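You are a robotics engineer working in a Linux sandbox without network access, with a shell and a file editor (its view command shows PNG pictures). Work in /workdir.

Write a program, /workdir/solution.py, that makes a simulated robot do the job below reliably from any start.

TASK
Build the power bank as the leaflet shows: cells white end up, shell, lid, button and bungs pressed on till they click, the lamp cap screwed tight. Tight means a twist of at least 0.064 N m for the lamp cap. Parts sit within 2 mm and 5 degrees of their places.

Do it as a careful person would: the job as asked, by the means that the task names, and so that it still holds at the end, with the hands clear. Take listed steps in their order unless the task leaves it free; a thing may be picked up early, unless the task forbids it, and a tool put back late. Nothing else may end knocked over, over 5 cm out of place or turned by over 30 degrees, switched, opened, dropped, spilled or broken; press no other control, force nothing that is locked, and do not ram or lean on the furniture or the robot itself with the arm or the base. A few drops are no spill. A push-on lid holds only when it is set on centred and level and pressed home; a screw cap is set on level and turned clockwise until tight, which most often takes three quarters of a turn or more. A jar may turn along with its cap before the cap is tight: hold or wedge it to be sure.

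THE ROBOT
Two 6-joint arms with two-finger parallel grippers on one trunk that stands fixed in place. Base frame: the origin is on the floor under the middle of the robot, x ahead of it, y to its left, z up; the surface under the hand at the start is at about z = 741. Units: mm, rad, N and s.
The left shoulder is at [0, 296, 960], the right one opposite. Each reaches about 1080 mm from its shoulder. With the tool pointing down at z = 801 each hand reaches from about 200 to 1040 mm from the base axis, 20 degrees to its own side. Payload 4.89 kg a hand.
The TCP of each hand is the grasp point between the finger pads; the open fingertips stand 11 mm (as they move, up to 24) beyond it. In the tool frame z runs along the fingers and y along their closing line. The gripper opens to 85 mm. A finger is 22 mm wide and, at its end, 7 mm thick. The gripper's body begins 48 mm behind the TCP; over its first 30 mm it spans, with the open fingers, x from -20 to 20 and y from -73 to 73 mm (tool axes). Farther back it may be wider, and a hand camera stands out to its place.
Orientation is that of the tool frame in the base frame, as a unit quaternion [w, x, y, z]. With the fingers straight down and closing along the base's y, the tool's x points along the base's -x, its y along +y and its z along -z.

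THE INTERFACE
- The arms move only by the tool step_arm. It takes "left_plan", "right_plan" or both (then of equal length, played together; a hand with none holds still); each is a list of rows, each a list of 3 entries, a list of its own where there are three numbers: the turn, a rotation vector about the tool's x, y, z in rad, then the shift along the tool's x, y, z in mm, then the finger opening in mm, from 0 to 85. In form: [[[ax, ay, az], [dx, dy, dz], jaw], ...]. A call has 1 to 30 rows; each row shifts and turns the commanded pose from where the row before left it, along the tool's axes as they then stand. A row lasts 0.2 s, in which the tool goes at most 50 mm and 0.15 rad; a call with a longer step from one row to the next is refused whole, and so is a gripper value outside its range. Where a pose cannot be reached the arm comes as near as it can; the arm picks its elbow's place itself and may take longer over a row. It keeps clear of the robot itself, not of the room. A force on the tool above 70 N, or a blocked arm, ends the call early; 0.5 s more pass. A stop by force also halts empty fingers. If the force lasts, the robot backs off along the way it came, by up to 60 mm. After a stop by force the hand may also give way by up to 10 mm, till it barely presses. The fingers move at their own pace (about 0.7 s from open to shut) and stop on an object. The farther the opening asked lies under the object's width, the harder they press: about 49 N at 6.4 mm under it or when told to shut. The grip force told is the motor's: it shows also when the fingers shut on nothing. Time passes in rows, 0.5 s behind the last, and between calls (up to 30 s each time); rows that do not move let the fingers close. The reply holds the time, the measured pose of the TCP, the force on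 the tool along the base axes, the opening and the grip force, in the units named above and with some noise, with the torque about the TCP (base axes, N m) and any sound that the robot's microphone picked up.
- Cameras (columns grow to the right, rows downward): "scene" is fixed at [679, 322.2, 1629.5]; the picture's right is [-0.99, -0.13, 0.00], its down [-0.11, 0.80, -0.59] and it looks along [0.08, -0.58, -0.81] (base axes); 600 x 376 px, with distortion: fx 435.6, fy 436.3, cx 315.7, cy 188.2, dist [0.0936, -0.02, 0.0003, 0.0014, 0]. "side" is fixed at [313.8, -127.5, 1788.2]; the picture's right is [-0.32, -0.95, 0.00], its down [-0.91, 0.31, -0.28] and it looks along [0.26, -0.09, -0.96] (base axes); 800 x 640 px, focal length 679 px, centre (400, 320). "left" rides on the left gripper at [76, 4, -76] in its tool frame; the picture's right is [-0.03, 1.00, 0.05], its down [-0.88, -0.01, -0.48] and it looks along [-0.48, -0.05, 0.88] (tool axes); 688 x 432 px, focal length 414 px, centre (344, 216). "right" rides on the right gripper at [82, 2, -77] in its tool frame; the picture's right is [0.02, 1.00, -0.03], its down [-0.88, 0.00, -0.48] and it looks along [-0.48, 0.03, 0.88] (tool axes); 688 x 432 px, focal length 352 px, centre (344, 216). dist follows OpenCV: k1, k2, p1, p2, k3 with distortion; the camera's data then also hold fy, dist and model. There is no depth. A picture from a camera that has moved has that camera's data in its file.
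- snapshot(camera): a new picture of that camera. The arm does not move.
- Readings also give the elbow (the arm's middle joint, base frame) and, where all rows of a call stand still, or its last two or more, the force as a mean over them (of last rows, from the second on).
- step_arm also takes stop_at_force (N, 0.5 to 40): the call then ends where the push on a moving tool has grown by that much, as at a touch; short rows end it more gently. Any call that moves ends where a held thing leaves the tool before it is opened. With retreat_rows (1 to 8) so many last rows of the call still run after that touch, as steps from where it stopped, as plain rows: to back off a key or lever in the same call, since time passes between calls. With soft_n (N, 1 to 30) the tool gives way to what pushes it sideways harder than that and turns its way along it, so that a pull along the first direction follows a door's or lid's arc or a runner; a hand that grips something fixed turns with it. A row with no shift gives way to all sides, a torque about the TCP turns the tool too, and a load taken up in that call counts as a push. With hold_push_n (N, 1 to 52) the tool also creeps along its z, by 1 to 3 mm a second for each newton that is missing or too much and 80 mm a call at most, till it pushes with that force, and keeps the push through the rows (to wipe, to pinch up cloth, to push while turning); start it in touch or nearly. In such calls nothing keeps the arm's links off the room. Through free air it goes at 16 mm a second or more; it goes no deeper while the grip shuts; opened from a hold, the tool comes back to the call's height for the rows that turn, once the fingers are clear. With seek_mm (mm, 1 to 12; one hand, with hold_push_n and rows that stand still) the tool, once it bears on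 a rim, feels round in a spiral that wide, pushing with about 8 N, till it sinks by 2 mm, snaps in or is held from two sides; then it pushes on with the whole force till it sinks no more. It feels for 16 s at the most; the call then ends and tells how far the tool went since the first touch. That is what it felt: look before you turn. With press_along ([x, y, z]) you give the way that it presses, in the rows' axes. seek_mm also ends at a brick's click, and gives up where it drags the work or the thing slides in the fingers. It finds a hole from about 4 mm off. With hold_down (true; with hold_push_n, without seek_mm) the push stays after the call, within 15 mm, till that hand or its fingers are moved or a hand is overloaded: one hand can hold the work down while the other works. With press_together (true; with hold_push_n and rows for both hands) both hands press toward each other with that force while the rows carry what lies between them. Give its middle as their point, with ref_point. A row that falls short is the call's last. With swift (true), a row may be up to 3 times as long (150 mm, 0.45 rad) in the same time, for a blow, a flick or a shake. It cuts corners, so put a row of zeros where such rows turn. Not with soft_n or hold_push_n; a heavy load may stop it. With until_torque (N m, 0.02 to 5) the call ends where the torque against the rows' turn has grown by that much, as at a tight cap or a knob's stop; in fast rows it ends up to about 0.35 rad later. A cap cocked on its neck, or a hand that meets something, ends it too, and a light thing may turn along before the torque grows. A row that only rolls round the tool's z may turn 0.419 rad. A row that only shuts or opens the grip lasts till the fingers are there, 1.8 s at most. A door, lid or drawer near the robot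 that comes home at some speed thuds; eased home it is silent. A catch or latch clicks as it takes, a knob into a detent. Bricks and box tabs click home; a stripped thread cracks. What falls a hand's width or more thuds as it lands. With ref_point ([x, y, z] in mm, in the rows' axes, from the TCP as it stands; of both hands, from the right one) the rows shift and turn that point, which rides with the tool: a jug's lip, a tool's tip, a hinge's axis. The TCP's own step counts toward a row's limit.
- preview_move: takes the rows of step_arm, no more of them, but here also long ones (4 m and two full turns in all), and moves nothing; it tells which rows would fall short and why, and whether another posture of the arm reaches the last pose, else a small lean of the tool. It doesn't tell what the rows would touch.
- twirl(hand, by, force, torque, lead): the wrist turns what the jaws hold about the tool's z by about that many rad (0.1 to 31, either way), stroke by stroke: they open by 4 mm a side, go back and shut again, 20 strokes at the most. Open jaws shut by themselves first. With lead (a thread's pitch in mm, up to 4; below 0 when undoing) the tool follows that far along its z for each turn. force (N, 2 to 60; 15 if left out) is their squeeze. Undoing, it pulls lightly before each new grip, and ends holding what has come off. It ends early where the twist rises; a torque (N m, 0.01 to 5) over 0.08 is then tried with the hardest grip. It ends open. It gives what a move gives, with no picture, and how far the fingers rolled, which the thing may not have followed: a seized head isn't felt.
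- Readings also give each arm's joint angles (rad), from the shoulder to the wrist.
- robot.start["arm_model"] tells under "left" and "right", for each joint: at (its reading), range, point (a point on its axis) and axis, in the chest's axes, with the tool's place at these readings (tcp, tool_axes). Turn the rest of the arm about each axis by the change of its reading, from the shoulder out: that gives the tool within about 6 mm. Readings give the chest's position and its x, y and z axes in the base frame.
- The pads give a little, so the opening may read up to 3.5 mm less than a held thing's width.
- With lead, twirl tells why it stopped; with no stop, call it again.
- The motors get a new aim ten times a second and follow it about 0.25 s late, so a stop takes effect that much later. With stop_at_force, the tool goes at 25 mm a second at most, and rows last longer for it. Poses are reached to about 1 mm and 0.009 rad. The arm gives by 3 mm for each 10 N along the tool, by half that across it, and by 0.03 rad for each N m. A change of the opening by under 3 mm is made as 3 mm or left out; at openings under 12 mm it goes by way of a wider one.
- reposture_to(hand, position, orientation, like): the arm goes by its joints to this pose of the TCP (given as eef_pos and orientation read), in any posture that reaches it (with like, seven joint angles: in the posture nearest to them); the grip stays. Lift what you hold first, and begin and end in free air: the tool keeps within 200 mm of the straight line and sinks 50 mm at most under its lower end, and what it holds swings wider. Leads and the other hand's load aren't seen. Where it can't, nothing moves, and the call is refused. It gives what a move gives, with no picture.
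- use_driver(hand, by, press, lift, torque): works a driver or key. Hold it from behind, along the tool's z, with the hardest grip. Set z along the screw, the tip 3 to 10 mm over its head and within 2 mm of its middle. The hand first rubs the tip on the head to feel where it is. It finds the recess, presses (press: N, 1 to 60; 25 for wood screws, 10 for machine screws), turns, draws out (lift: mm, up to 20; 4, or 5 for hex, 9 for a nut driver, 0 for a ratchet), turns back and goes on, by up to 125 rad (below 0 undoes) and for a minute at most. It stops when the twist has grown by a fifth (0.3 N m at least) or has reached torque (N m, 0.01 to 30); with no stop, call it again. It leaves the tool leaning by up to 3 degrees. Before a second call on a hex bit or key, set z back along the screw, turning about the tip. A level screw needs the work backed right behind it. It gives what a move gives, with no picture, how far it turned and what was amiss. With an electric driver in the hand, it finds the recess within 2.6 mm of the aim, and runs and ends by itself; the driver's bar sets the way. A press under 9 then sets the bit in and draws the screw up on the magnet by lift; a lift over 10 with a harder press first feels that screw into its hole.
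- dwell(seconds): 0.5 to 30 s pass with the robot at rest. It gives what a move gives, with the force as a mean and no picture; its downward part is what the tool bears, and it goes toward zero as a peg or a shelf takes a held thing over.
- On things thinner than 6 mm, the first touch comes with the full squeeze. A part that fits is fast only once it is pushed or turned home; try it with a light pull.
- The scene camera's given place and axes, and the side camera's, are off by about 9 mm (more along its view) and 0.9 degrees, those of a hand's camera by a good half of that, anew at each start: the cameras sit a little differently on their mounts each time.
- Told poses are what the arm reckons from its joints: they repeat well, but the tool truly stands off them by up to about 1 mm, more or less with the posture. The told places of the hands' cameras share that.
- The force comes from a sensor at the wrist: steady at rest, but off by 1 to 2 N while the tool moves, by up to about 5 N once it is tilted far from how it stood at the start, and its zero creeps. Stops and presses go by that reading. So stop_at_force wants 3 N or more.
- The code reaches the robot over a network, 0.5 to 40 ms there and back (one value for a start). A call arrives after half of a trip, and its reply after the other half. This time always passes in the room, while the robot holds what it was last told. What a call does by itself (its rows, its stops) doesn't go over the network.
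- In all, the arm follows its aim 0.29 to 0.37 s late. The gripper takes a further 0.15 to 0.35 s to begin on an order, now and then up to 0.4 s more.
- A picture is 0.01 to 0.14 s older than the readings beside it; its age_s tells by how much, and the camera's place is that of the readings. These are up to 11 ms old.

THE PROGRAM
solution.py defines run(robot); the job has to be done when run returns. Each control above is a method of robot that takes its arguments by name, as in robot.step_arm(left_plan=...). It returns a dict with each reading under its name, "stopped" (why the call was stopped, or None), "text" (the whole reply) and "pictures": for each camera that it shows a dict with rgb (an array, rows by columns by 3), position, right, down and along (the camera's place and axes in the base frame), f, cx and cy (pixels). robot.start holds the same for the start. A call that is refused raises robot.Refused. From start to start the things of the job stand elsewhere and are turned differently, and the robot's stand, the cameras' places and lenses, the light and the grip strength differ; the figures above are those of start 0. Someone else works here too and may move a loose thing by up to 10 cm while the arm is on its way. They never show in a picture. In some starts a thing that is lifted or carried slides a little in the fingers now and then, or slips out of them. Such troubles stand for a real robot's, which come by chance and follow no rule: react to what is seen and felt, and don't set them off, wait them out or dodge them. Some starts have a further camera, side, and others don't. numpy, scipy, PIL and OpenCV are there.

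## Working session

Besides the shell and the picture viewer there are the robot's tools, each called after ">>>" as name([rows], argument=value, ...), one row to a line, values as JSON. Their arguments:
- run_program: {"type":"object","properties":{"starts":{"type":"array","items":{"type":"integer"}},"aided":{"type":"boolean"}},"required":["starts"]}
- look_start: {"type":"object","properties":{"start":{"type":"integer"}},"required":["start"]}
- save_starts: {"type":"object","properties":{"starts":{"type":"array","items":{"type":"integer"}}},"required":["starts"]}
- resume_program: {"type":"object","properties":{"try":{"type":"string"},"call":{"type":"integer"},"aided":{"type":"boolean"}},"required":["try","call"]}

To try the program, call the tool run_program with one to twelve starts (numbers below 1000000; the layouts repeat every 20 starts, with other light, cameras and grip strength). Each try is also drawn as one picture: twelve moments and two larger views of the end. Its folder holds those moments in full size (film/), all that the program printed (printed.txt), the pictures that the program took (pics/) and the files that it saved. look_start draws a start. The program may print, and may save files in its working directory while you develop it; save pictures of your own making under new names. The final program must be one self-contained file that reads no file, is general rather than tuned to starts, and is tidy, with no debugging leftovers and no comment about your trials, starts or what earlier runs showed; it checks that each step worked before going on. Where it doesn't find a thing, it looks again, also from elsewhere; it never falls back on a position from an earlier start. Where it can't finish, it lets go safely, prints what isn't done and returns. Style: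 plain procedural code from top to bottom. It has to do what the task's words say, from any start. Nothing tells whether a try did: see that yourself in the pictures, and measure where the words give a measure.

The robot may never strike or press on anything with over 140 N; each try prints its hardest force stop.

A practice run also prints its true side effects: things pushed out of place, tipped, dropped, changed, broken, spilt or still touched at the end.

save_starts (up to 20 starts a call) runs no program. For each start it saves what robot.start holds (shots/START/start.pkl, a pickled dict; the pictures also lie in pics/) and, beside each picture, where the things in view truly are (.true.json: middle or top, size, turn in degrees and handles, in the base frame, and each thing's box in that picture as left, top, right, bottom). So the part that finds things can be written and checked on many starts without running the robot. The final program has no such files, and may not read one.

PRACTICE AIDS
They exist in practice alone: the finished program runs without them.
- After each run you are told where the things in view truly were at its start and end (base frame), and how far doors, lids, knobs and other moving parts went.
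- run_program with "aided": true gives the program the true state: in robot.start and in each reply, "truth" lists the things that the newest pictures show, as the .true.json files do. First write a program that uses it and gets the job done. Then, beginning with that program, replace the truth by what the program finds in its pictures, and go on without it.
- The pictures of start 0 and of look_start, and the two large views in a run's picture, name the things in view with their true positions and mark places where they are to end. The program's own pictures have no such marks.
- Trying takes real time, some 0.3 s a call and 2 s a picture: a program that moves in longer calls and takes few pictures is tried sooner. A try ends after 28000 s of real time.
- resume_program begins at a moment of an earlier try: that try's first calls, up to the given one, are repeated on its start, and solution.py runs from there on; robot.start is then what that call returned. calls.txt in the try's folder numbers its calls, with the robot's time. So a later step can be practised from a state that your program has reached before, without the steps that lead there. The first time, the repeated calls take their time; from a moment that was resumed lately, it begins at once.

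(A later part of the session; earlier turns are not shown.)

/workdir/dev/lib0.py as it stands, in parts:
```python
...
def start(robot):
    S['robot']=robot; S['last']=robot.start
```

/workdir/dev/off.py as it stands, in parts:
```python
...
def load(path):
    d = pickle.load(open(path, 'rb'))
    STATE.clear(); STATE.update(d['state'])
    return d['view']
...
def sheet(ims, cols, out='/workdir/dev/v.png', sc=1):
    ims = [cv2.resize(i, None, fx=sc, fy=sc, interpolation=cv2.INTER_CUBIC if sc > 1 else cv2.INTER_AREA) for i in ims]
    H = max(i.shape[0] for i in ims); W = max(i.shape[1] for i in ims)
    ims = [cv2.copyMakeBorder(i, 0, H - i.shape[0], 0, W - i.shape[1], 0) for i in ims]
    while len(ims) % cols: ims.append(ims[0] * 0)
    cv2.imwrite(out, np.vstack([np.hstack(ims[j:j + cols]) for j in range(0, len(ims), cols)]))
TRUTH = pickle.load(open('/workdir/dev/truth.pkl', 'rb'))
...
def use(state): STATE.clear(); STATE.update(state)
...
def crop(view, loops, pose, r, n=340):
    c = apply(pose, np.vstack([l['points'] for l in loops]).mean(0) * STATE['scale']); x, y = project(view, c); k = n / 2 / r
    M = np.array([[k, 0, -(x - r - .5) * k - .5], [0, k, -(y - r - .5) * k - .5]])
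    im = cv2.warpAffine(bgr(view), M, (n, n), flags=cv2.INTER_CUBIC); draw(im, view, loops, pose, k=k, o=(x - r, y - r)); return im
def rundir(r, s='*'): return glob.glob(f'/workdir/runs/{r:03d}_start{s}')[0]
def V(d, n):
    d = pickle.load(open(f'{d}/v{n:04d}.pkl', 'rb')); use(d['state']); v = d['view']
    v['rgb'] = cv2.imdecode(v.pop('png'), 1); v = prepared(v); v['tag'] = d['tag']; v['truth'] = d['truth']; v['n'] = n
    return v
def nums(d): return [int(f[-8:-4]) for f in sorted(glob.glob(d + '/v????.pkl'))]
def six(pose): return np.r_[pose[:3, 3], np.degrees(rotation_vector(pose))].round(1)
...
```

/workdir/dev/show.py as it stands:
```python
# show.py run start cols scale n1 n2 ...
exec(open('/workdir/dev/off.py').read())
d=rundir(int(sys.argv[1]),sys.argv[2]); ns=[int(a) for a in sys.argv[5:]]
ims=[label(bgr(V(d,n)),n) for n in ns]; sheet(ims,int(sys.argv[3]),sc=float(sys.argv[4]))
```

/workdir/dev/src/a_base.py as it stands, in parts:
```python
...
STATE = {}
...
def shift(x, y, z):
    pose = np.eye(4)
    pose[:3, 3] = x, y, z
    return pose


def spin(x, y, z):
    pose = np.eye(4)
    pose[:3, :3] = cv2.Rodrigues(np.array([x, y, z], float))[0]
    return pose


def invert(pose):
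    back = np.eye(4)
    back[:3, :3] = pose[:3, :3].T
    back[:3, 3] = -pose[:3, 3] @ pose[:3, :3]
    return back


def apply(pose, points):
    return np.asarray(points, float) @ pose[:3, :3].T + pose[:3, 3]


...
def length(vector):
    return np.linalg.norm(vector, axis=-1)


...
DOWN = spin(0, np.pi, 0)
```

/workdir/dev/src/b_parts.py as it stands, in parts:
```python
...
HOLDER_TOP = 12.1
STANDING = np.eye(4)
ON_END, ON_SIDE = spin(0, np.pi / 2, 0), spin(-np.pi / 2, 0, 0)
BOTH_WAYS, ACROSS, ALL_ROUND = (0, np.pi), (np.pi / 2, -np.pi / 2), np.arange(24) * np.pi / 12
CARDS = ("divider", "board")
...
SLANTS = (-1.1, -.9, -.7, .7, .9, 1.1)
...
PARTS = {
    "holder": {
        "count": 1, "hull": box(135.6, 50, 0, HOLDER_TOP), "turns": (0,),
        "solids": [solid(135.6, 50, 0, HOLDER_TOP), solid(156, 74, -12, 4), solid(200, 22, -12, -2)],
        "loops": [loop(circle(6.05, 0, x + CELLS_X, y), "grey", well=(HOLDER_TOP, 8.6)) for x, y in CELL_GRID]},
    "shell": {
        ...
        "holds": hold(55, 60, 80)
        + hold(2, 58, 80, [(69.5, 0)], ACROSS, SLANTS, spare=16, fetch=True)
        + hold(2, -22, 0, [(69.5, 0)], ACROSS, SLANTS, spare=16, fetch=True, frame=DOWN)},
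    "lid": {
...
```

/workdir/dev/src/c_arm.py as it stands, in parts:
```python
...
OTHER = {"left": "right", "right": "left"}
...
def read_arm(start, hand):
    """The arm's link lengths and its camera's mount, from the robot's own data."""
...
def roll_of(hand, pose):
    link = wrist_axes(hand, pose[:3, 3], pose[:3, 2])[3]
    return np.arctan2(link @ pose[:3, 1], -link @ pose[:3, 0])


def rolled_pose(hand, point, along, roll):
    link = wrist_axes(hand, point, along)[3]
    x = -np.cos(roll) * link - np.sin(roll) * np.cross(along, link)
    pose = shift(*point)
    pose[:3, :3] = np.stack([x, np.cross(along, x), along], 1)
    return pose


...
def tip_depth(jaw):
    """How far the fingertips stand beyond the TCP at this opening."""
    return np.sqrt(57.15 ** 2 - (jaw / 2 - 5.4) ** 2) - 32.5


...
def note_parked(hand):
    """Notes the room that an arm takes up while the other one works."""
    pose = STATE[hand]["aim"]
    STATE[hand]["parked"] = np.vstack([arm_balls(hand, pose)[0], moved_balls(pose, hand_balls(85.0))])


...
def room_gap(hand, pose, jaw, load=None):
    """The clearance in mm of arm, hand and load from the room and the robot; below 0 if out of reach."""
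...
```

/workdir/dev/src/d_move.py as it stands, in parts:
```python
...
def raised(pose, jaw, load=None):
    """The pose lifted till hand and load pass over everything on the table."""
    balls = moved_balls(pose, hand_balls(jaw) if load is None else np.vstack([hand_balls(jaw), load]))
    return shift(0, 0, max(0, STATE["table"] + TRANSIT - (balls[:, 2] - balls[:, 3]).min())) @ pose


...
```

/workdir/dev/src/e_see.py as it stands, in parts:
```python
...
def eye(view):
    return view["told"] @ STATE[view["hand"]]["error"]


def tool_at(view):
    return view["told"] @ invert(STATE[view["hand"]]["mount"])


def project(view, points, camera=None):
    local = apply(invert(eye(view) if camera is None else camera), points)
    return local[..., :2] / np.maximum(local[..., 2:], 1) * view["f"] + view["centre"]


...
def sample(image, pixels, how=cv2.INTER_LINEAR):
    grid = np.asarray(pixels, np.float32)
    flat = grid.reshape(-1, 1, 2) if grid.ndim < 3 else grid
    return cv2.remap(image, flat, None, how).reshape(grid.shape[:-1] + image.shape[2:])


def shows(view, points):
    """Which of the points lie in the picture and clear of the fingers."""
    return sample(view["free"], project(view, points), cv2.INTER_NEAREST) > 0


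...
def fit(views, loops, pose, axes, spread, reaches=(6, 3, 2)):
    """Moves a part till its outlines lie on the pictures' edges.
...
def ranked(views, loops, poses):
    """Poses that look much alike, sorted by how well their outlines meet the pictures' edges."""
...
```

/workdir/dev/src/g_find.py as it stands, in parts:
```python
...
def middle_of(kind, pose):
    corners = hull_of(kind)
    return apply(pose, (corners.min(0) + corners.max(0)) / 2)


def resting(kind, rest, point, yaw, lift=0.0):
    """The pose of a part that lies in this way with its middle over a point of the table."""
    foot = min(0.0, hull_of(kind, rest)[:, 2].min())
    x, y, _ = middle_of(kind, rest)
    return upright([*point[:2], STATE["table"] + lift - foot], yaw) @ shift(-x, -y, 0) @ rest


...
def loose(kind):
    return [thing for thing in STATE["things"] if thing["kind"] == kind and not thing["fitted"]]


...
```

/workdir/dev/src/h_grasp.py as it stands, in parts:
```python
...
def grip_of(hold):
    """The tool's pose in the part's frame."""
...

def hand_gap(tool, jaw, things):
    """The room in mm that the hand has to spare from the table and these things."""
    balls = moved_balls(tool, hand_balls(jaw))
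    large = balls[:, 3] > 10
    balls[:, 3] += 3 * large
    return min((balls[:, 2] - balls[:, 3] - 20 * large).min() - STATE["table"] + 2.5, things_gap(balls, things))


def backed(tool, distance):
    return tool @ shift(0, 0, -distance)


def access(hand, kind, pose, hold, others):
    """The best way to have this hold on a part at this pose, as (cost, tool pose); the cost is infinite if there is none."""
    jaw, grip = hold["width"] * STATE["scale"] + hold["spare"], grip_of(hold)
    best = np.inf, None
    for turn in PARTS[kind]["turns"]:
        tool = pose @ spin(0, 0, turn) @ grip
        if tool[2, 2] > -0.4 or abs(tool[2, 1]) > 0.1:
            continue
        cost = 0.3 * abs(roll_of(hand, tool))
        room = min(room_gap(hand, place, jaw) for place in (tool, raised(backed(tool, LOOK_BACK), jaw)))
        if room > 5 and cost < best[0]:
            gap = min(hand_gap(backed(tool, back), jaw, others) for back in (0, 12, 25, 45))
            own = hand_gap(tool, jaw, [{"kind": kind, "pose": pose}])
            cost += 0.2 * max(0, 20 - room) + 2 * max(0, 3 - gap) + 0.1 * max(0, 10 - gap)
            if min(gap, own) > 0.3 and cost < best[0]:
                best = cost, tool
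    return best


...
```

View /workdir/dev/v.png

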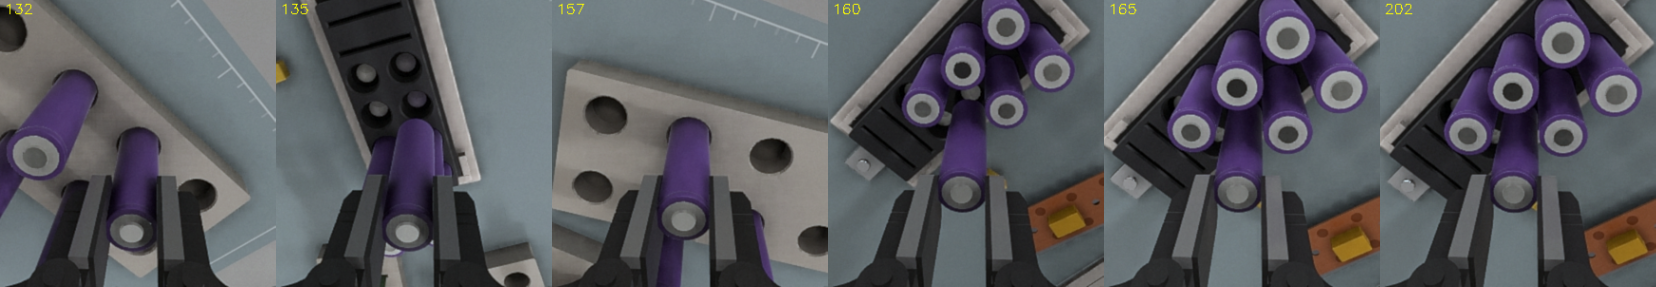

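```bash
cd /workdir/dev; cat p1.py; python3 -c "
import pickle;T=pickle.load(open('truth.pkl','rb'));print(T[14][12])"; python3 show.py 25 54 3 0.7 24 26 428; ls ../runs/025_start57/s03[5-9]*
```

```text
exec(open('off.py').read())
S=pickle.load(open('things.pkl','rb'))
STEPS=[('cell',x+CELLS_X,y,0) for x,y in CELL_GRID]+[('divider',38,0,2),('board',56,0,2),('spacer',CELLS_X,0,58),('plate',CELLS_X,0,68),('shell',0,0,2),('lid',0,0,76),('button',5,0,87),('cap',-42.2,0,87),('bung',56,-12,83),('bung',56,12,83)]
for s in [int(a) for a in sys.argv[1:]] or range(20,40):
    use(S[s]); t0=time.time()
    for h in ('left','right'):
        STATE[h]['aim']=rolled_pose(h,np.array([370,450 if h=='left' else -170,1230.]),np.array([0,0,-1.]),0)
    H=STATE['things'][0]['pose']; o=f'{s}:'
    for k,x,y,z in STEPS:
        goal=H@shift(*np.array([x,y,z])*STATE['scale'])
        P=[(plan(t,[(goal,0)]),t) for t in loose(k)[:1]]
        if not P: o+=f' {k[:3]}?'; continue
        p,t=P[0]
        if p is None: o+=f' {k[:3]}:NONE%s'%apply(invert(STATE['bench']),t['pose'][:3,3])[:2].round().astype(int) if k!='shell' or tilt_of(t['pose'])<1 else ''
        elif p['hand']=='left' or p['hold']['tilt'] or p['cost']>4: o+=f" {k[:3]}:{p['hand'][0]}{p['hold']['tilt']}/{p['cost']:.0f}"
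        t['pose']=goal; t['fitted']=True
    print(o,'%.0fs'%(time.time()-t0))
{'name': 'case shell', 'centre': [779.0, -570.0, 776.0], 'size': [139.0, 54.0, 79.0], 'yaw': -12.0, 'tilt': 90, 'foot_top_z': [749.0, 803.0]}
../runs/025_start57/s0364.pkl
../runs/025_start57/s0366.pkl
../runs/025_start57/s0368.pkl
../runs/025_start57/s0370.pkl
../runs/025_start57/s0372.pkl
../runs/025_start57/s0374.pkl
../runs/025_start57/s0376.pkl
../runs/025_start57/s0378.pkl
```

View /workdir/dev/v.png

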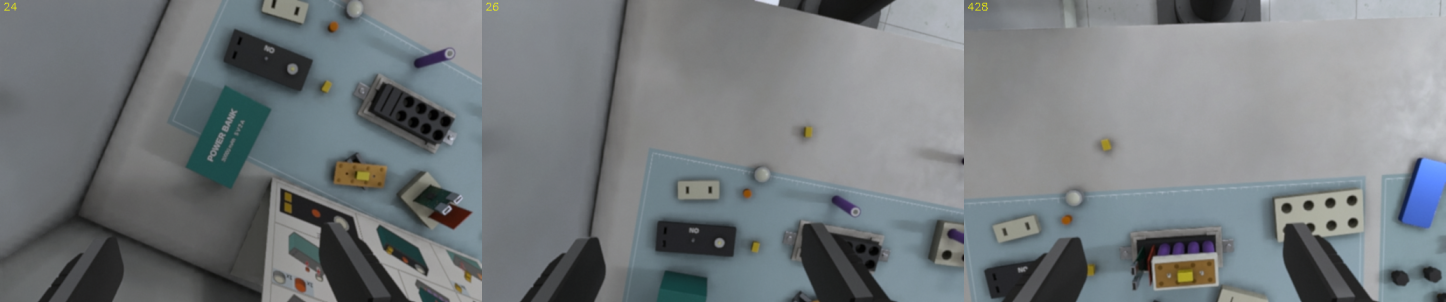

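```bash
cd /workdir/dev; cat > p2.py <<'E'
exec(open('off.py').read())
for s,n in ((54,428),(57,364)):
    use(pickle.load(open(rundir(25,s)+f'/s{n:04d}.pkl','rb')))
    for h in OTHER:
        STATE[h]['aim']=rolled_pose(h,np.array([370,450 if h=='left' else -170,1230.]),np.array([0,0,-1.]),0); note_parked(h)
    t=loose('shell')[0]; B=invert(STATE['bench']); print(s,apply(B,middle_of('shell',t['pose'])),(B@t['pose'])[:3,2], 'leaf',(B@STATE['leaflet'][0])[:3,3],STATE['leaflet'][2])
    others=[o for o in STATE['things'] if o is not t]
    for hold in PARTS['shell']['holds']:
        for turn in BOTH_WAYS:
            tool=t['pose']@spin(0,0,turn)@grip_of(hold); jaw=18
            if tool[2,2]>-0.4 or abs(tool[2,1])>0.1 or (B@tool)[0,2]<0: continue
            print(hold['tilt'],(B@tool)[:3,3].round(),(B@tool)[:3,2],'x',(B@tool)[:3,0],[round(min(room_gap(h,p,jaw) for p in (tool,raised(backed(tool,60),jaw)))) for h in ('right','left')],[round(roll_of(h,tool),2) for h in ('right','left')],round(hand_gap(tool,jaw,others),1),round(hand_gap(tool,jaw,[t]),1))
E
python3 p2.py | sed 's/np.float64//g'
```

```text
54 [265.54 168.78  24.75] [ 1.   -0.02  0.  ] leaf [-50.65 188.1   -0.  ] ((218.28), (306.0), 1)
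-1.1 [228. 238.  34.] [ 0.45 -0.01 -0.89] x [ 0.89 -0.02  0.45] [-9, -100] [(-1.54), (-2.1)] 11.3 -8.9
-0.9 [225. 238.  34.] [ 0.62 -0.01 -0.78] x [ 0.78 -0.02  0.62] [-24, -100] [(-1.47), (-2.12)] 11.5 -2.8
-0.7 [223. 238.  33.] [ 0.76 -0.02 -0.64] x [ 0.64 -0.01  0.76] [-33, -100] [(-1.37), (-2.17)] 10.3 2.5
0.7 [221. 101.  33.] [ 0.76 -0.02 -0.64] x [-0.64  0.01 -0.76] [30, -100] [(1.8), (0.9)] -31.1 -31.1
0.9 [223. 101.  34.] [ 0.62 -0.01 -0.78] x [-0.78  0.02 -0.62] [39, -100] [(1.7), (0.96)] -3.7 -3.7
1.1 [225. 101.  34.] [ 0.45 -0.01 -0.89] x [-0.89  0.02 -0.45] [48, -100] [(1.61), (0.98)] 11.3 -8.9
-1.1 [225. 101.  34.] [ 0.45 -0.01 -0.89] x [ 0.89 -0.02  0.45] [37, -100] [(-1.53), (-2.16)] 11.3 -8.9
-0.9 [223. 101.  34.] [ 0.62 -0.01 -0.78] x [ 0.78 -0.02  0.62] [12, -100] [(-1.44), (-2.18)] 11.5 -2.8
-0.7 [221. 101.  33.] [ 0.76 -0.02 -0.64] x [ 0.64 -0.01  0.76] [-10, -100] [(-1.34), (-2.24)] 10.3 2.5
0.7 [223. 238.  33.] [ 0.76 -0.02 -0.64] x [-0.64  0.01 -0.76] [-63, -100] [(1.77), (0.97)] -31.1 -31.1
0.9 [225. 238.  34.] [ 0.62 -0.01 -0.78] x [-0.78  0.02 -0.62] [-49, -100] [(1.68), (1.02)] -3.7 -3.7
1.1 [228. 238.  34.] [ 0.45 -0.01 -0.89] x [-0.89  0.02 -0.45] [-36, -100] [(1.6), (1.04)] 11.3 -8.9
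57 [300.17 246.53  25.23] [ 0.7  -0.71  0.  ] leaf [-18.57 192.54   0.  ] ((209.72), (294.0), 1)
-1.1 [320. 319.  35.] [ 0.32 -0.32 -0.89] x [ 0.63 -0.63  0.45] [-100, -100] [(-0.85), (-1.3)] 11.7 -7.6
-0.9 [318. 321.  34.] [ 0.44 -0.44 -0.78] x [ 0.55 -0.56  0.62] [-100, -100] [(-0.75), (-1.22)] 12.1 -1.7
-0.7 [316. 322.  33.] [ 0.54 -0.54 -0.64] x [ 0.45 -0.46  0.76] [-100, -100] [(-0.63), (-1.12)] 11.1 3.2
0.7 [224. 231.  33.] [ 0.54 -0.54 -0.64] x [-0.45  0.46 -0.76] [-100, -100] [(2.6), (2.06)] -30.3 -30.3
0.9 [226. 230.  34.] [ 0.44 -0.44 -0.78] x [-0.55  0.56 -0.62] [-100, -100] [(2.49), (1.95)] -3.0 -3.0
1.1 [228. 228.  35.] [ 0.32 -0.32 -0.89] x [-0.63  0.63 -0.45] [-86, -100] [(2.39), (1.87)] 11.7 -7.6
-1.1 [228. 228.  35.] [ 0.32 -0.32 -0.89] x [ 0.63 -0.63  0.45] [-38, -100] [(-0.75), (-1.27)] 11.7 -7.6
-0.9 [226. 230.  34.] [ 0.44 -0.44 -0.78] x [ 0.55 -0.56  0.62] [-100, -100] [(-0.66), (-1.19)] 12.1 -1.7
-0.7 [224. 231.  33.] [ 0.54 -0.54 -0.64] x [ 0.45 -0.46  0.76] [-100, -100] [(-0.54), (-1.08)] 11.1 3.2
0.7 [316. 322.  33.] [ 0.54 -0.54 -0.64] x [-0.45  0.46 -0.76] [-100, -100] [(2.52), (2.02)] -30.3 -30.3
0.9 [318. 321.  34.] [ 0.44 -0.44 -0.78] x [-0.55  0.56 -0.62] [-100, -100] [(2.39), (1.92)] -3.0 -3.0
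1.1 [320. 319.  35.] [ 0.32 -0.32 -0.89] x [-0.63  0.63 -0.45] [-100, -100] [(2.29), (1.84)] 11.7 -7.6
```

```bash
cd /workdir/dev; python3 - <<'E'
import pickle,numpy as np
np.set_printoptions(precision=2,suppress=True,linewidth=160)
s=pickle.load(open('/workdir/shots/1/start.pkl','rb')); m=s['arm_model']['right']
print(np.array(m['range']).ravel()); print(np.array(m['at']))
exec(open('off.py').read())
S=pickle.load(open('things.pkl','rb'))
for k in range(20,40):
    use(S[k]); t=loose('shell')[0]; B=invert(STATE['bench']); P=B@t['pose']
    print(k-20,'s%.2f'%STATE['scale'],apply(B,middle_of('shell',t['pose']))[:2].round(),'up' if P[2,2]>.9 else round(np.degrees(np.arctan2(P[1,2],P[0,2]))),'Rbase',apply(B,STATE['right']['base'])[:2].round(),'Lbase',apply(B,STATE['left']['base'])[:2].round(),'leafR',round((B@STATE['leaflet'][0])[0,3]+STATE['leaflet'][2][0]))
E
```

```text
[-2.97  2.97 -1.66  1.95  0.    0.    0.03  2.86 -1.15  4.76 -2.97  2.97 -3.05  3.05]
[-0.38  0.12  0.    1.79  1.91  1.57 -0.38]
0 s0.93 [196.  99.] -83 Rbase [ 235. -617.] Lbase [-594. -755.] leafR 172
1 s1.08 [128. 105.] -78 Rbase [ 249. -660.] Lbase [-579. -802.] leafR 256
2 s0.98 [310. 160.] -19 Rbase [ 201. -724.] Lbase [-627. -582.] leafR 228
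3 s0.96 [294.  75.] -98 Rbase [ 227. -706.] Lbase [-612. -683.] leafR 204
4 s1.02 [281. 127.] up Rbase [ 266. -614.] Lbase [-573. -646.] leafR 212
5 s0.93 [230. 130.] -58 Rbase [ 231. -775.] Lbase [-585. -575.] leafR 201
6 s0.96 [207. 126.] -25 Rbase [ 232. -625.] Lbase [-590. -797.] leafR 126
7 s0.92 [269.  45.] up Rbase [ 107. -530.] Lbase [-727. -637.] leafR 211
8 s0.94 [311. 176.] -60 Rbase [ 257. -702.] Lbase [-583. -690.] leafR 206
9 s1.00 [253. 146.] up Rbase [ 229. -556.] Lbase [-609. -624.] leafR 248
10 s1.02 [289. 164.] -70 Rbase [ 249. -640.] Lbase [-588. -712.] leafR 167Traceback (most recent call last):
  File "<stdin>", line 8, in <module>
IndexError: list index out of range
```

```bash
cd /workdir/dev; tail -1 ../runs/025_start42/log.txt | cut -c1-100; cat > b4.py <<'E'
exec(open('/workdir/dev/off.py').read())
d=rundir(25,42); ims=[]
for n in (157,160,165,202):
    v=V(d,n); h='right'
    if n==157: V(d,160)
    load=STATE[h]['load']; tool=tool_at(v); v['told']=STATE[h]['mount']; L=PARTS['cell']['loops']
    pads=shift(0,0,tip_depth(17.5)-8); t0=time.time()
    g=ranked([v],L[1:],[shift(x,0,z)@load['grip'] for x in np.arange(-12,12.1,.5) for z in np.arange(-12,12.1,1)])[0]
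    g,sh,_,_=fit([v],L[1:],g,shift(*apply(g,[0,0,64*STATE['scale']])),[3,.3,3,0,.1,0])
    print(n,sh,apply(g,[0,0,64])-apply(load['grip'],[0,0,64]),six(g@invert(load['grip']))[3:])
    g,sh,_,_=fit([v],L,g,shift(*apply(g,[0,0,64*STATE['scale']])),[3,.3,3,0,.1,0])
    print(n,sh,apply(g,[0,0,64])-apply(load['grip'],[0,0,64]),six(g@invert(load['grip']))[3:], 'middle',middle_of('cell',g)-middle_of('cell',load['grip']))
    ims.append(crop(v,L,g,100,400))
tool[:3,3]=eval(open(d+'/log.txt').readlines()[-1].split('F')[0].split(None,4)[4])
print('true middle shift',apply(invert(tool),[752,-94,896])-middle_of('cell',load['grip']))
sheet(ims,4)
E
python3 b4.py
```

```text
207 step_ r  339.7 [757.6, -97.4, 945.7] F [0.3, 0.0, -0.9] M [-0.02, 0.04, -0.02] o 17.5 50.3 
157 1.0 [-1.37  0.35  1.86] [ 0.  -0.6  0. ]
157 0.5671641791044776 [-0.9   0.05  1.36] [0.  1.3 0. ] middle [-0.18  0.05  1.35]
160 1.0 [-0.78  0.18 13.75] [ 0.  -0.5  0. ]
160 0.7831325301204819 [-0.47  0.25 13.45] [0.  0.3 0. ] middle [-0.32  0.25 13.45]
165 1.0 [-0.66  0.2  13.6 ] [ 0.  -0.3  0. ]
165 0.7195121951219512 [-0.5   0.2  13.46] [0.  0.8 0. ] middle [-0.07  0.2  13.45]
202 1.0 [-0.43  0.23 13.37] [ 0.  -1.1  0. ]
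202 0.6463414634146342 [-0.27  0.22 13.22] [0.  0.3 0. ] middle [-0.12  0.22 13.22]
true middle shift [ 1.11 -0.42 12.77]
```

View /workdir/dev/v.png

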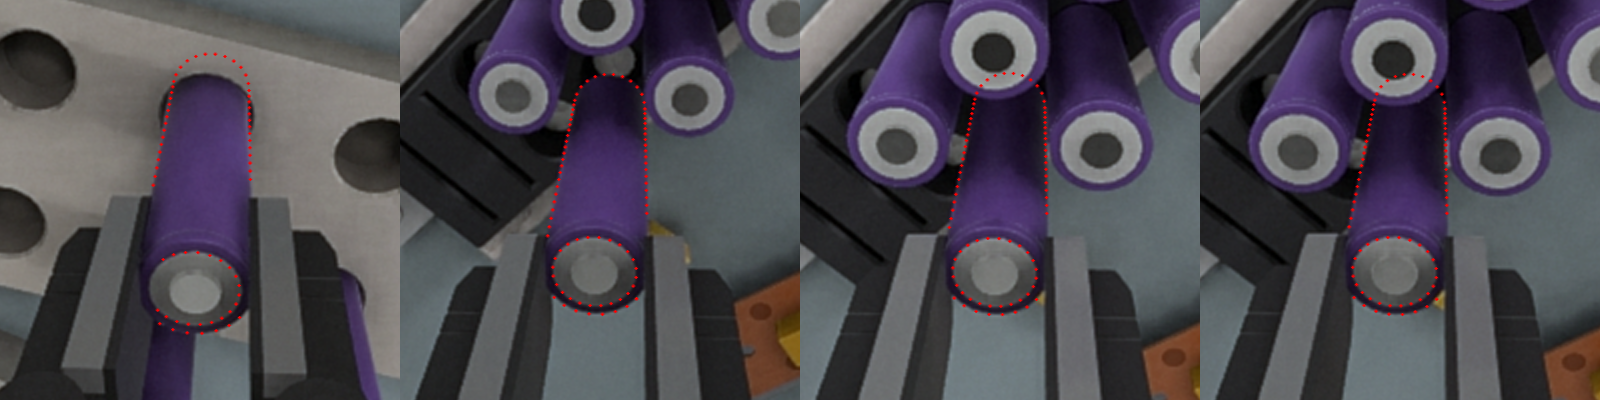

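```bash
cd /workdir/dev
python3 - <<'E'
p='src/b_parts.py'; s=open(p).read()
s=s.replace('''        + hold(2, 58, 80, [(69.5, 0)], ACROSS, SLANTS, spare=16, fetch=True)
        + hold(2, -22, 0, [(69.5, 0)], ACROSS, SLANTS, spare=16, fetch=True, frame=DOWN)},''','''        + [way for rim, frame in ((80, STANDING), (0, DOWN)) for depth, cost in ((22, 0), (14, 4))
           for way in hold(2, rim - depth, rim, [(69.5, 0)], ACROSS, SLANTS, (0, -5, 5), cost, spare=16, fetch=True, frame=frame)]
        + [way for side in (-1, 1) for way in hold(80, 5, 27.5, [(x, 40 * side) for x in (0, -40, 40)], BOTH_WAYS,
                                                   fetch=True, frame=spin(-side * np.pi / 2, 0, 0))]},''')
open(p,'w').write(s)
p='src/h_grasp.py'; s=open(p).read()
s=s.replace('''    jaw, grip = hold["width"] * STATE["scale"] + hold["spare"], grip_of(hold)''','''    jaw, grip = jaw_for(hold), grip_of(hold)''')
s=s.replace('''def hand_gap(''','''def jaw_for(hold):
    return min(85.0, hold["width"] * STATE["scale"] + hold["spare"])


def hand_gap(''')
open(p,'w').write(s)
E
cat > p3.py <<'E'
exec(open('off.py').read())
S=pickle.load(open('things.pkl','rb'))
def prep(s):
    use(S[s]); STATE['things']=list(STATE['things'])
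    for h in OTHER:
        STATE[h]['aim']=rolled_pose(h,np.array([370,450 if h=='left' else -170,1230.]),np.array([0,0,-1.]),0); note_parked(h)
def ways(t):
    others=[o for o in STATE['things'] if o is not t]; out={}
    for hold in PARTS[t['kind']]['holds']:
        for h in OTHER:
            key=(h[0],hold['width'],round(hold['high']-hold['low']))
            if key not in out and access(h,t['kind'],t['pose'],hold,others)[1] is not None: out[key]=1
    return list(out)
if __name__=='__main__':
  for s in range(20,40):
    prep(s); T=[t for t in TRUTH[s-20] if t['name']=='case shell'][0]
    STATE['things']=[t for t in STATE['things'] if t['kind'] in ('holder','lid','cap','button','bung')]+[{'kind':'shell','pose':STATE['things'][0]['pose'],'fitted':True}]
    t={'kind':'shell','pose':resting('shell',ON_SIDE if T.get('tilt') else STANDING,T['centre'],np.radians(T['yaw'])),'fitted':False}
    t0=time.time(); print(s-20,'%.2f'%STATE['scale'],apply(invert(STATE['bench']),T['centre'])[:2].round(),' '.join('%s%d/%d'%w for w in ways(t)),'%.1fs'%(time.time()-t0))
E
python3 p3.py
```

```text
0 0.93 [196.  99.] r2/14 r80/22 0.4s
1 1.08 [129. 105.] r2/22 r2/14 0.5s
2 0.98 [309. 160.] r2/14 0.4s
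3 0.96 [294.  76.] r2/14 r80/22 0.4s
4 1.02 [280. 127.] r55/20 r2/22 r2/14 0.4s
5 0.93 [231. 129.] r80/22 l80/22 0.4s
6 0.96 [207. 125.] r2/14 r80/22 0.4s
7 0.92 [270.  46.] r55/20 r2/22 r2/14 0.3s
8 0.94 [311. 176.] r80/22 0.4s
9 1.00 [253. 145.] r55/20 r2/22 r2/14 0.4s
10 1.02 [289. 162.] r80/22 0.4s
11 1.05 [305. 234.] r2/22 r2/14 0.4s
12 0.95 [191. 119.] l2/22 l2/14 r2/14 r80/22 l80/22 0.3s
13 1.08 [341. 226.] r2/22 r2/14 0.5s
14 0.99 [264. 170.] r2/14 r80/22 0.4s
15 1.03 [292. 151.] r55/20 0.5s
16 0.99 [332. 174.] r80/22 0.4s
17 0.93 [300. 247.] r80/22 0.4s
18 1.03 [338. 126.] r2/14 r80/22 0.4s
19 1.05 [336. 207.] r2/22 r2/14 0.4s
```

```bash
cd /workdir/runs; grep -h "SEEN board\|SEEN divider" 025*/notes.txt; ls 025_start44/film; python3 -c "
import json;d=json.load(open('/workdir/shots/1/pics/000_scene.true.json'));print(str(d)[-900:])"
```

```text
274 SEEN divider 0.82 [ 0.5 -0.8 -0.7  0.  -0.2 -0.2]
301 SEEN board 0.5 [-0.1 -0.1 -0.5 -0.  -2.7 -0.4]
307 SEEN divider 0.78 [ 0.4  0.4  0.3  0.  -1.5  0.5]
340 SEEN board 0.4 [-0.1  0.3  0.3  0.  -3.5  0.3]
270 SEEN divider 0.84 [ 0.5  0.2 -1.9 -0.  -3.1 -0.4]
304 SEEN board 0.53 [ 0.   0.2 -1.3  0.  -3.7  0.1]
00_0s.png
01_42s.png
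02_85s.png
03_115s.png
04_163s.png
05_230s.png
06_328s.png
07_453s.png
08_628s.png
09_740s.png
10_868s.png
11_1007s.png
z': [746.0, 763.0], 'box': [99, 270, 138, 328]}, {'name': 'contact plate', 'centre': [842.0, -283.0, 762.0], 'size': [100.0, 43.0, 11.0], 'yaw': -98.0, 'tilt': 0, 'foot_top_z': [756.0, 767.0], 'box': [203, 191, 241, 223]}, {'name': 'case shell', 'centre': [834.0, -431.0, 775.0], 'size': [153.0, 60.0, 87.0], 'yaw': -88.0, 'tilt': 90, 'foot_top_z': [746.0, 805.0], 'box': [215, 134, 268, 192]}, {'name': 'case lid', 'centre': [747.0, -608.0, 755.0], 'size': [153.0, 60.0, 18.0], 'yaw': 67.0, 'tilt': 0, 'foot_top_z': [746.0, 764.0], 'box': [268, 120, 302, 154]}, {'name': 'lamp cap', 'centre': [648.0, -389.0, 754.0], 'size': [30.0, 30.0, 16.0], 'yaw': 43.0, 'tilt': 0, 'foot_top_z': [746.0, 762.0], 'box': [313, 182, 326, 194]}, {'name': 'button cap', 'centre': [503.0, -506.0, 751.0], 'size': [16.0, 16.0, 11.0], 'yaw': -89.0, 'tilt': 0, 'foot_top_z': [746.0, 757.0], 'box': [381, 162, 389, 169]}]}
```

View /workdir/runs/025_start44/film.png

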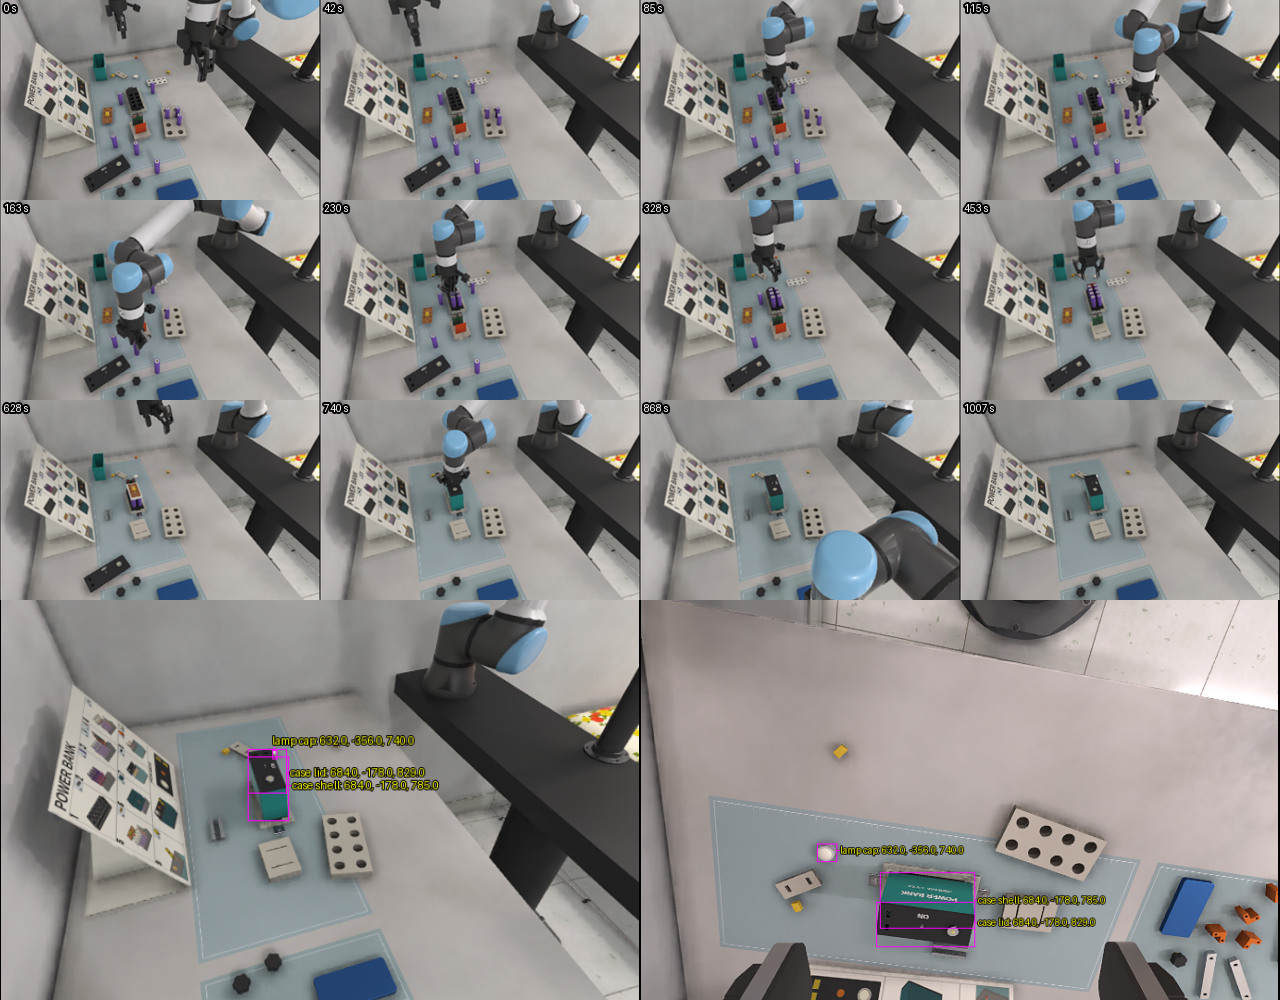

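```bash
cd /workdir/dev; cat > b5.py <<'E'
exec(open('/workdir/dev/off.py').read())
ims=[]
for s in (44,54,57):
  d=rundir(25,s)
  for n in nums(d):
    v=V(d,n); load=STATE['right']['load']
    if not load or load['kind'] not in CARDS: continue
    k=load['kind']; v['told']=STATE['right']['mount']; L=PARTS[k].get('held',PARTS[k]['loops'])
    pads=shift(0,0,tip_depth(42)-8)
    g=ranked([v],L,[pads@shift(x,0,0)@spin(0,t,0)@invert(pads)@load['grip'] for x in np.arange(-3,3.1,.5) for t in np.arange(-.2,.2,.01)])[0]
    for z in (0,3):
        g2,sh,_,_=fit([v],L,g,pads,[3,.3,z,.003,.1,.003]); print(s,n,k,z,round(sh,2),six(invert(load['grip'])@g2))
    if k=='board': ims.append(crop(v,L,g2,110,520))
sheet(ims,3)
E
python3 b5.py
```

```text
44 259 divider 0 1.0 [ 0.1  0.1 -0.   0.1  0.1 -0.1]
44 259 divider 3 1.0 [ 0.6  0.1 -0.8  0.1  0.5 -0.1]
44 290 board 0 0.83 [ 8.5  0.2  0.   0.1 -3.8 -0.1]
44 290 board 3 0.88 [ 9.1  0.2 -0.9  0.1 -5.1 -0.1]
54 265 divider 0 0.39 [-9.   0.3  1.   0.1 12.  -0. ]
54 265 divider 3 0.57 [-7.3 -0.8 -2.6 -0.2 14.6 -0. ]
54 276 divider 0 0.78 [-2.5  1.  -0.1  0.1 -0.2 -0. ]
54 276 divider 3 0.97 [-0.9  0.5 -3.   0.3  1.1  0. ]
54 287 divider 0 0.97 [ 0.1 -0.1  0.   0.1  0.   0. ]
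54 287 divider 3 0.97 [ 0.4 -0.1 -0.5  0.1  0.3  0. ]
54 298 divider 0 0.96 [-0. -0. -0.  0.  0.  0.]
54 298 divider 3 0.97 [ 0.4 -0.1 -0.7  0.1  0.3  0. ]
54 326 board 0 0.64 [ 3.6 -0.5  0.   0.1 -2.4 -0.1]
54 326 board 3 0.73 [ 4.6 -0.6 -1.9  0.  -1.7 -0.2]
57 255 divider 0 1.0 [-3.4 -0.   0.1 -0.   3.6 -0. ]
57 255 divider 3 1.0 [-3.1 -0.  -0.7  0.   3.9 -0. ]
57 289 board 0 0.78 [ 3.5  0.7  0.   0.8 -2.5 -0.2]
57 289 board 3 0.76 [ 3.8  0.7 -0.6  0.8 -2.3 -0.2]
```

View /workdir/dev/v.png

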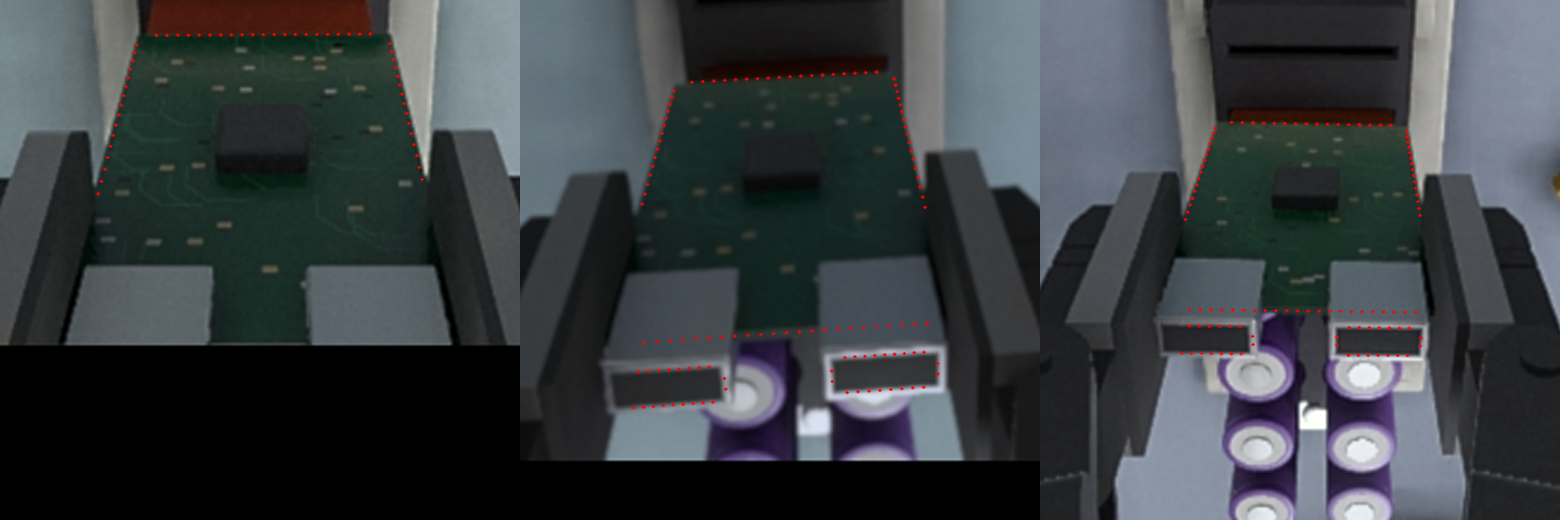

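```bash
cd /workdir/dev; sed -n '/divider right/,/SEEN board/p' ../runs/025_start54/notes.txt | cut -c1-130; cat > b6.py <<'E'
exec(open('/workdir/dev/off.py').read())
ims=[]
for s in (42,44,54,57):
  d=rundir(25,s); vs=[V(d,n) for n in nums(d)[:22]]; use(pickle.load(open(d+'/s0028.pkl','rb')))
  H=STATE['things'][0]['pose']; sc=STATE['scale']
  g=np.array([[[x,y,HOLDER_TOP] for x in np.arange(30,72,.125)] for y in np.arange(-26,26,.25)])
  P=apply(H,g*sc)
  vs=[v for v in vs if shows(v,P[::20,::20]).all()]
  vs.sort(key=lambda v:length(eye(v)[:3,3]-P[100,150]))
  for v in vs[:2]:
    im=np.clip(sample(v['rgb'],project(v,P),cv2.INTER_CUBIC)*3.5,0,255).astype(np.uint8)
    for x in (38,56): im[:30,int((x-30)*8)]=(0,0,255); im[90:110,int((x-30)*8)]=(0,0,255)
    ims.append(im)
sheet(ims,4)
for s in range(22):
    st=pickle.load(open(f'/workdir/shots/{s}/start.pkl','rb')); a=read_arm(st,'right'); p=st['pictures']['right']
    w=a['mount'][:3,:3]@[0,216/p['f'],1]; c=a['mount'][:3,3]; print(round(c[2]-c[0]/w[0]*w[2]),end=' ')
E
python3 b6.py
```

```text
250 divider right 0 0 cost 0.93 share 0.91 [ 0.7 -1.8  1.2 -0.  -0.7 -0.2] z 3.97
261 grip -0.29 [-0.1, 0.0, -0.3]
265 in hand 0.43 [ 1.02 -0.64 -0.11] free 0.46 [ 1.34 -0.59 -0.69] 3.8
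274 down 0 0 12.22 None
276 in hand 0.78 [2.48 1.04 0.01] free 0.92 [1.2  0.55 2.63] 1.0
285 down 0 0 9.02 None
287 in hand 0.97 [-0.14 -0.08 -0.  ] free 0.94 [-0.45 -0.14  0.68] 0.4
296 down 1.2 0 9.63 None
298 in hand 0.97 [ 0.02  0.   -0.  ] free 0.97 [-0.32 -0.06  0.7 ] 0.3
301 down -1.2 0 -2.32 None
301 in -2.32
307 SEEN divider 0.78 [ 0.4  0.4  0.3  0.  -1.5  0.5]
311 board right 0 0 cost 0.86 share 1.0 [-3.4 -0.4  0.2  0.   2.7 -0.1] z 4.31
322 grip 0.1 [0.7, 0.5, -0.1]
326 in hand 0.63 [-3.64 -0.49 -0.05] free 0.73 [-4.56 -0.59  1.77] -1.7
334 down 0 0 -0.36 None
334 in -0.36
340 SEEN board 0.4 [-0.1  0.3  0.3  0.  -3.5  0.3]
-30 -11 -26 -28 -22 -26 -24 -17 -17 -17 -30 -16 -17 -25 -29 -24 -27 -23 -20 -6 -20 -15 
```

View /workdir/dev/v.png

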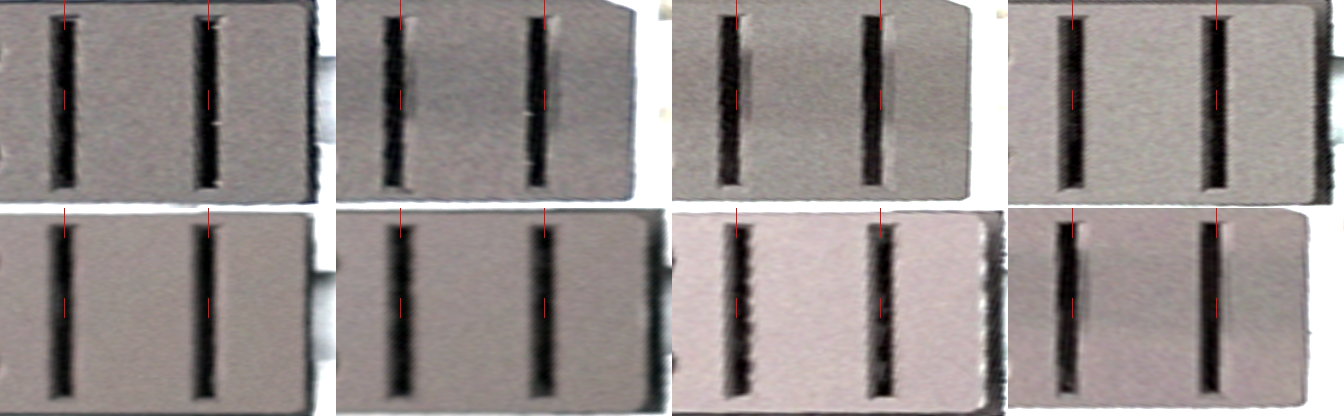

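```bash
cd /workdir/dev; cat > b7.py <<'E'
exec(open('/workdir/dev/off.py').read())
from collections import defaultdict
R=defaultdict(list)
for d in sorted(glob.glob('/workdir/runs/02[45]_*')):
  for n in nums(d):
    if 'look_in_hand' not in pickle.load(open(f'{d}/v{n:04d}.pkl','rb'))['tag']: continue
    v=V(d,n); h=v['hand']; load=STATE[h]['load']
    k=load['kind']; down=-tool_at(v)[2,:3]; v['told']=STATE[h]['mount']; L=PARTS[k].get('held',PARTS[k]['loops'])
    pads=shift(0,0,tip_depth(v['jaw'])-8)@spin(0,np.arctan2(down[0],down[2]),0)
    turns=np.arange(-.1,.101,.01) if k in CARDS else (0,)
    g=ranked([v],L,[pads@shift(0,0,z)@spin(0,t,0)@invert(pads)@load['grip'] for z in np.arange(-6,22,.5) for t in turns])[0]
    g1,s1,_,_=fit([v],L,g,pads,[0,.3,3,.003,.05*(k in CARDS),.003],(4,2,2))
    g2,s2,_,_=fit([v],L,g,pads,[2,.3,3,.003,.05,.003],(4,2,2))
    f=lambda g:six(invert(pads)@g@invert(load['grip'])@pads)[[0,2,4]]
    R[k].append((d[-10:],n,s1,f(g1),s2,f(g2)))
for k,r in R.items():
    if k=='cell':
        a=np.array([[x[2],*x[3],x[4],*x[5]] for x in r if abs(x[3][1])<1.5]); print(k,len(a),a.mean(0),a.std(0))
    for x in r:
        if k!='cell' or abs(x[3][1])>=1.5: print(k,x[0],x[1],round(x[2],2),x[3],round(x[4],2),x[5])
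E
python3 b7.py
```

```text
cell 61 [ 0.75  0.    0.07  0.    0.79 -0.15  0.24  0.49] [0.16 0.   0.37 0.   0.16 0.63 0.87 0.23]
cell 25_start42 160 0.79 [-0.  12.8 -0. ] 0.84 [-0.5 13.4  0.3]
cell 25_start42 165 0.68 [ 0.  12.8  0. ] 0.71 [-0.3 13.5  0.9]
cell 25_start42 174 0.61 [ 0.  12.8 -0. ] 0.72 [-0.4 13.6  0.9]
cell 25_start42 178 0.61 [ 0.  12.8 -0. ] 0.67 [-0.6 13.8  0.5]
cell 25_start42 184 0.57 [ 0.  12.8  0. ] 0.65 [-0.3 13.6  1.3]
cell 25_start42 192 0.68 [ 0.  12.8  0. ] 0.76 [-0.6 13.8  0.9]
cell 25_start42 197 0.59 [ 0.  12.8  0. ] 0.66 [-1.  14.   0.2]
cell 25_start42 202 0.62 [-0.  12.8  0. ] 0.63 [-0.4 13.3  0. ]
divider 24_start42 252 0.99 [-0.   0.4  3.3] 1.0 [-0.9  1.4  3.8]
divider 24_start44 257 0.96 [-0.  -0.4 -0.1] 1.0 [-1.2  0.7  0.5]
divider 24_start44 266 1.0 [-0.  -0.1  0.2] 1.0 [-0.7  0.5  0.5]
divider 24_start44 275 1.0 [-0.  0.  0.] 1.0 [-0.6  0.5  0.3]
divider 24_start44 283 1.0 [-0.  0. -0.] 0.99 [-0.6  0.6  0.3]
divider 24_start44 287 1.0 [-0.   0.   0.1] 0.99 [-0.6  0.6  0.4]
divider 24_start54 267 0.83 [-0.   0.7  3.4] 0.94 [-1.5  2.4  4.2]
divider 24_start54 271 0.96 [-0.  -0.3 -0. ] 0.97 [-0.  -0.3 -0. ]
divider 24_start54 275 0.96 [ 0.   0.  -0.6] 0.97 [ 0.4 -0.4 -0.8]
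divider 24_start54 286 0.94 [-0.   0.1 -0.1] 0.99 [ 0.4 -0.3 -0.3]
divider 24_start57 258 1.0 [0.  0.9 4.1] 1.0 [0.1 0.8 4. ]
divider 25_start44 259 1.0 [ 0.  -0.2 -0. ] 1.0 [-1.   0.8  0.5]
divider 25_start54 265 0.86 [ 0.1 11.2  3.5] 1.0 [-1.1 12.6  4.1]
divider 25_start54 276 0.94 [0.  2.9 1.1] 0.97 [0.1 2.8 1.1]
divider 25_start54 287 0.96 [ 0.  -0.1 -0.1] 0.97 [-0.6  0.5  0.3]
divider 25_start54 298 0.97 [ 0.  0. -0.] 0.96 [-0.7  0.7  0.3]
divider 25_start57 255 1.0 [0.  0.6 3.9] 1.0 [-0.1  0.9  4. ]
board 25_start44 290 0.3 [  0.6   6.  -13.3] 0.88 [-4.2  1.2 -5.4]
board 25_start54 326 0.44 [ 0.  -1.3 -3.2] 0.73 [-3.   1.8 -1.7]
board 25_start57 289 0.7 [ 0.  -1.7 -3.1] 0.77 [-1.7  0.5 -2.3]
spacer 25_start44 320 0.34 [-0.   0.7  0. ] 0.47 [ 0.9 -0.6  0.2]
spacer 25_start54 357 0.46 [-0.  -0.1  0. ] 0.49 [ 0.3 -0.7  1.3]
spacer 25_start57 316 0.58 [-0.  -0.7 -0. ] 0.61 [ 1.3 -1.4 -0.5]
plate 25_start44 340 0.79 [ 0.  -0.1  0. ] 0.83 [-0.3  0.4  0.2]
plate 25_start54 416 0.84 [ 0.   0.6 -0. ] 0.84 [-0.1  0.9 -0.2]
plate 25_start57 350 0.78 [-0.   0.5 -0. ] 0.94 [ 0.4 -0.1 -0.5]
shell 25_start44 392 0.49 [ 0.   0.2 -0. ] 0.72 [-1.1  1.1  1.1]
shell 25_start44 400 0.55 [ 0.   4.4 -0. ] 0.72 [-1.   5.3  0.8]
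lid 25_start44 427 0.79 [ 0.  -0.5 -0. ] 1.0 [ 0.4  0.5 -0. ]
```

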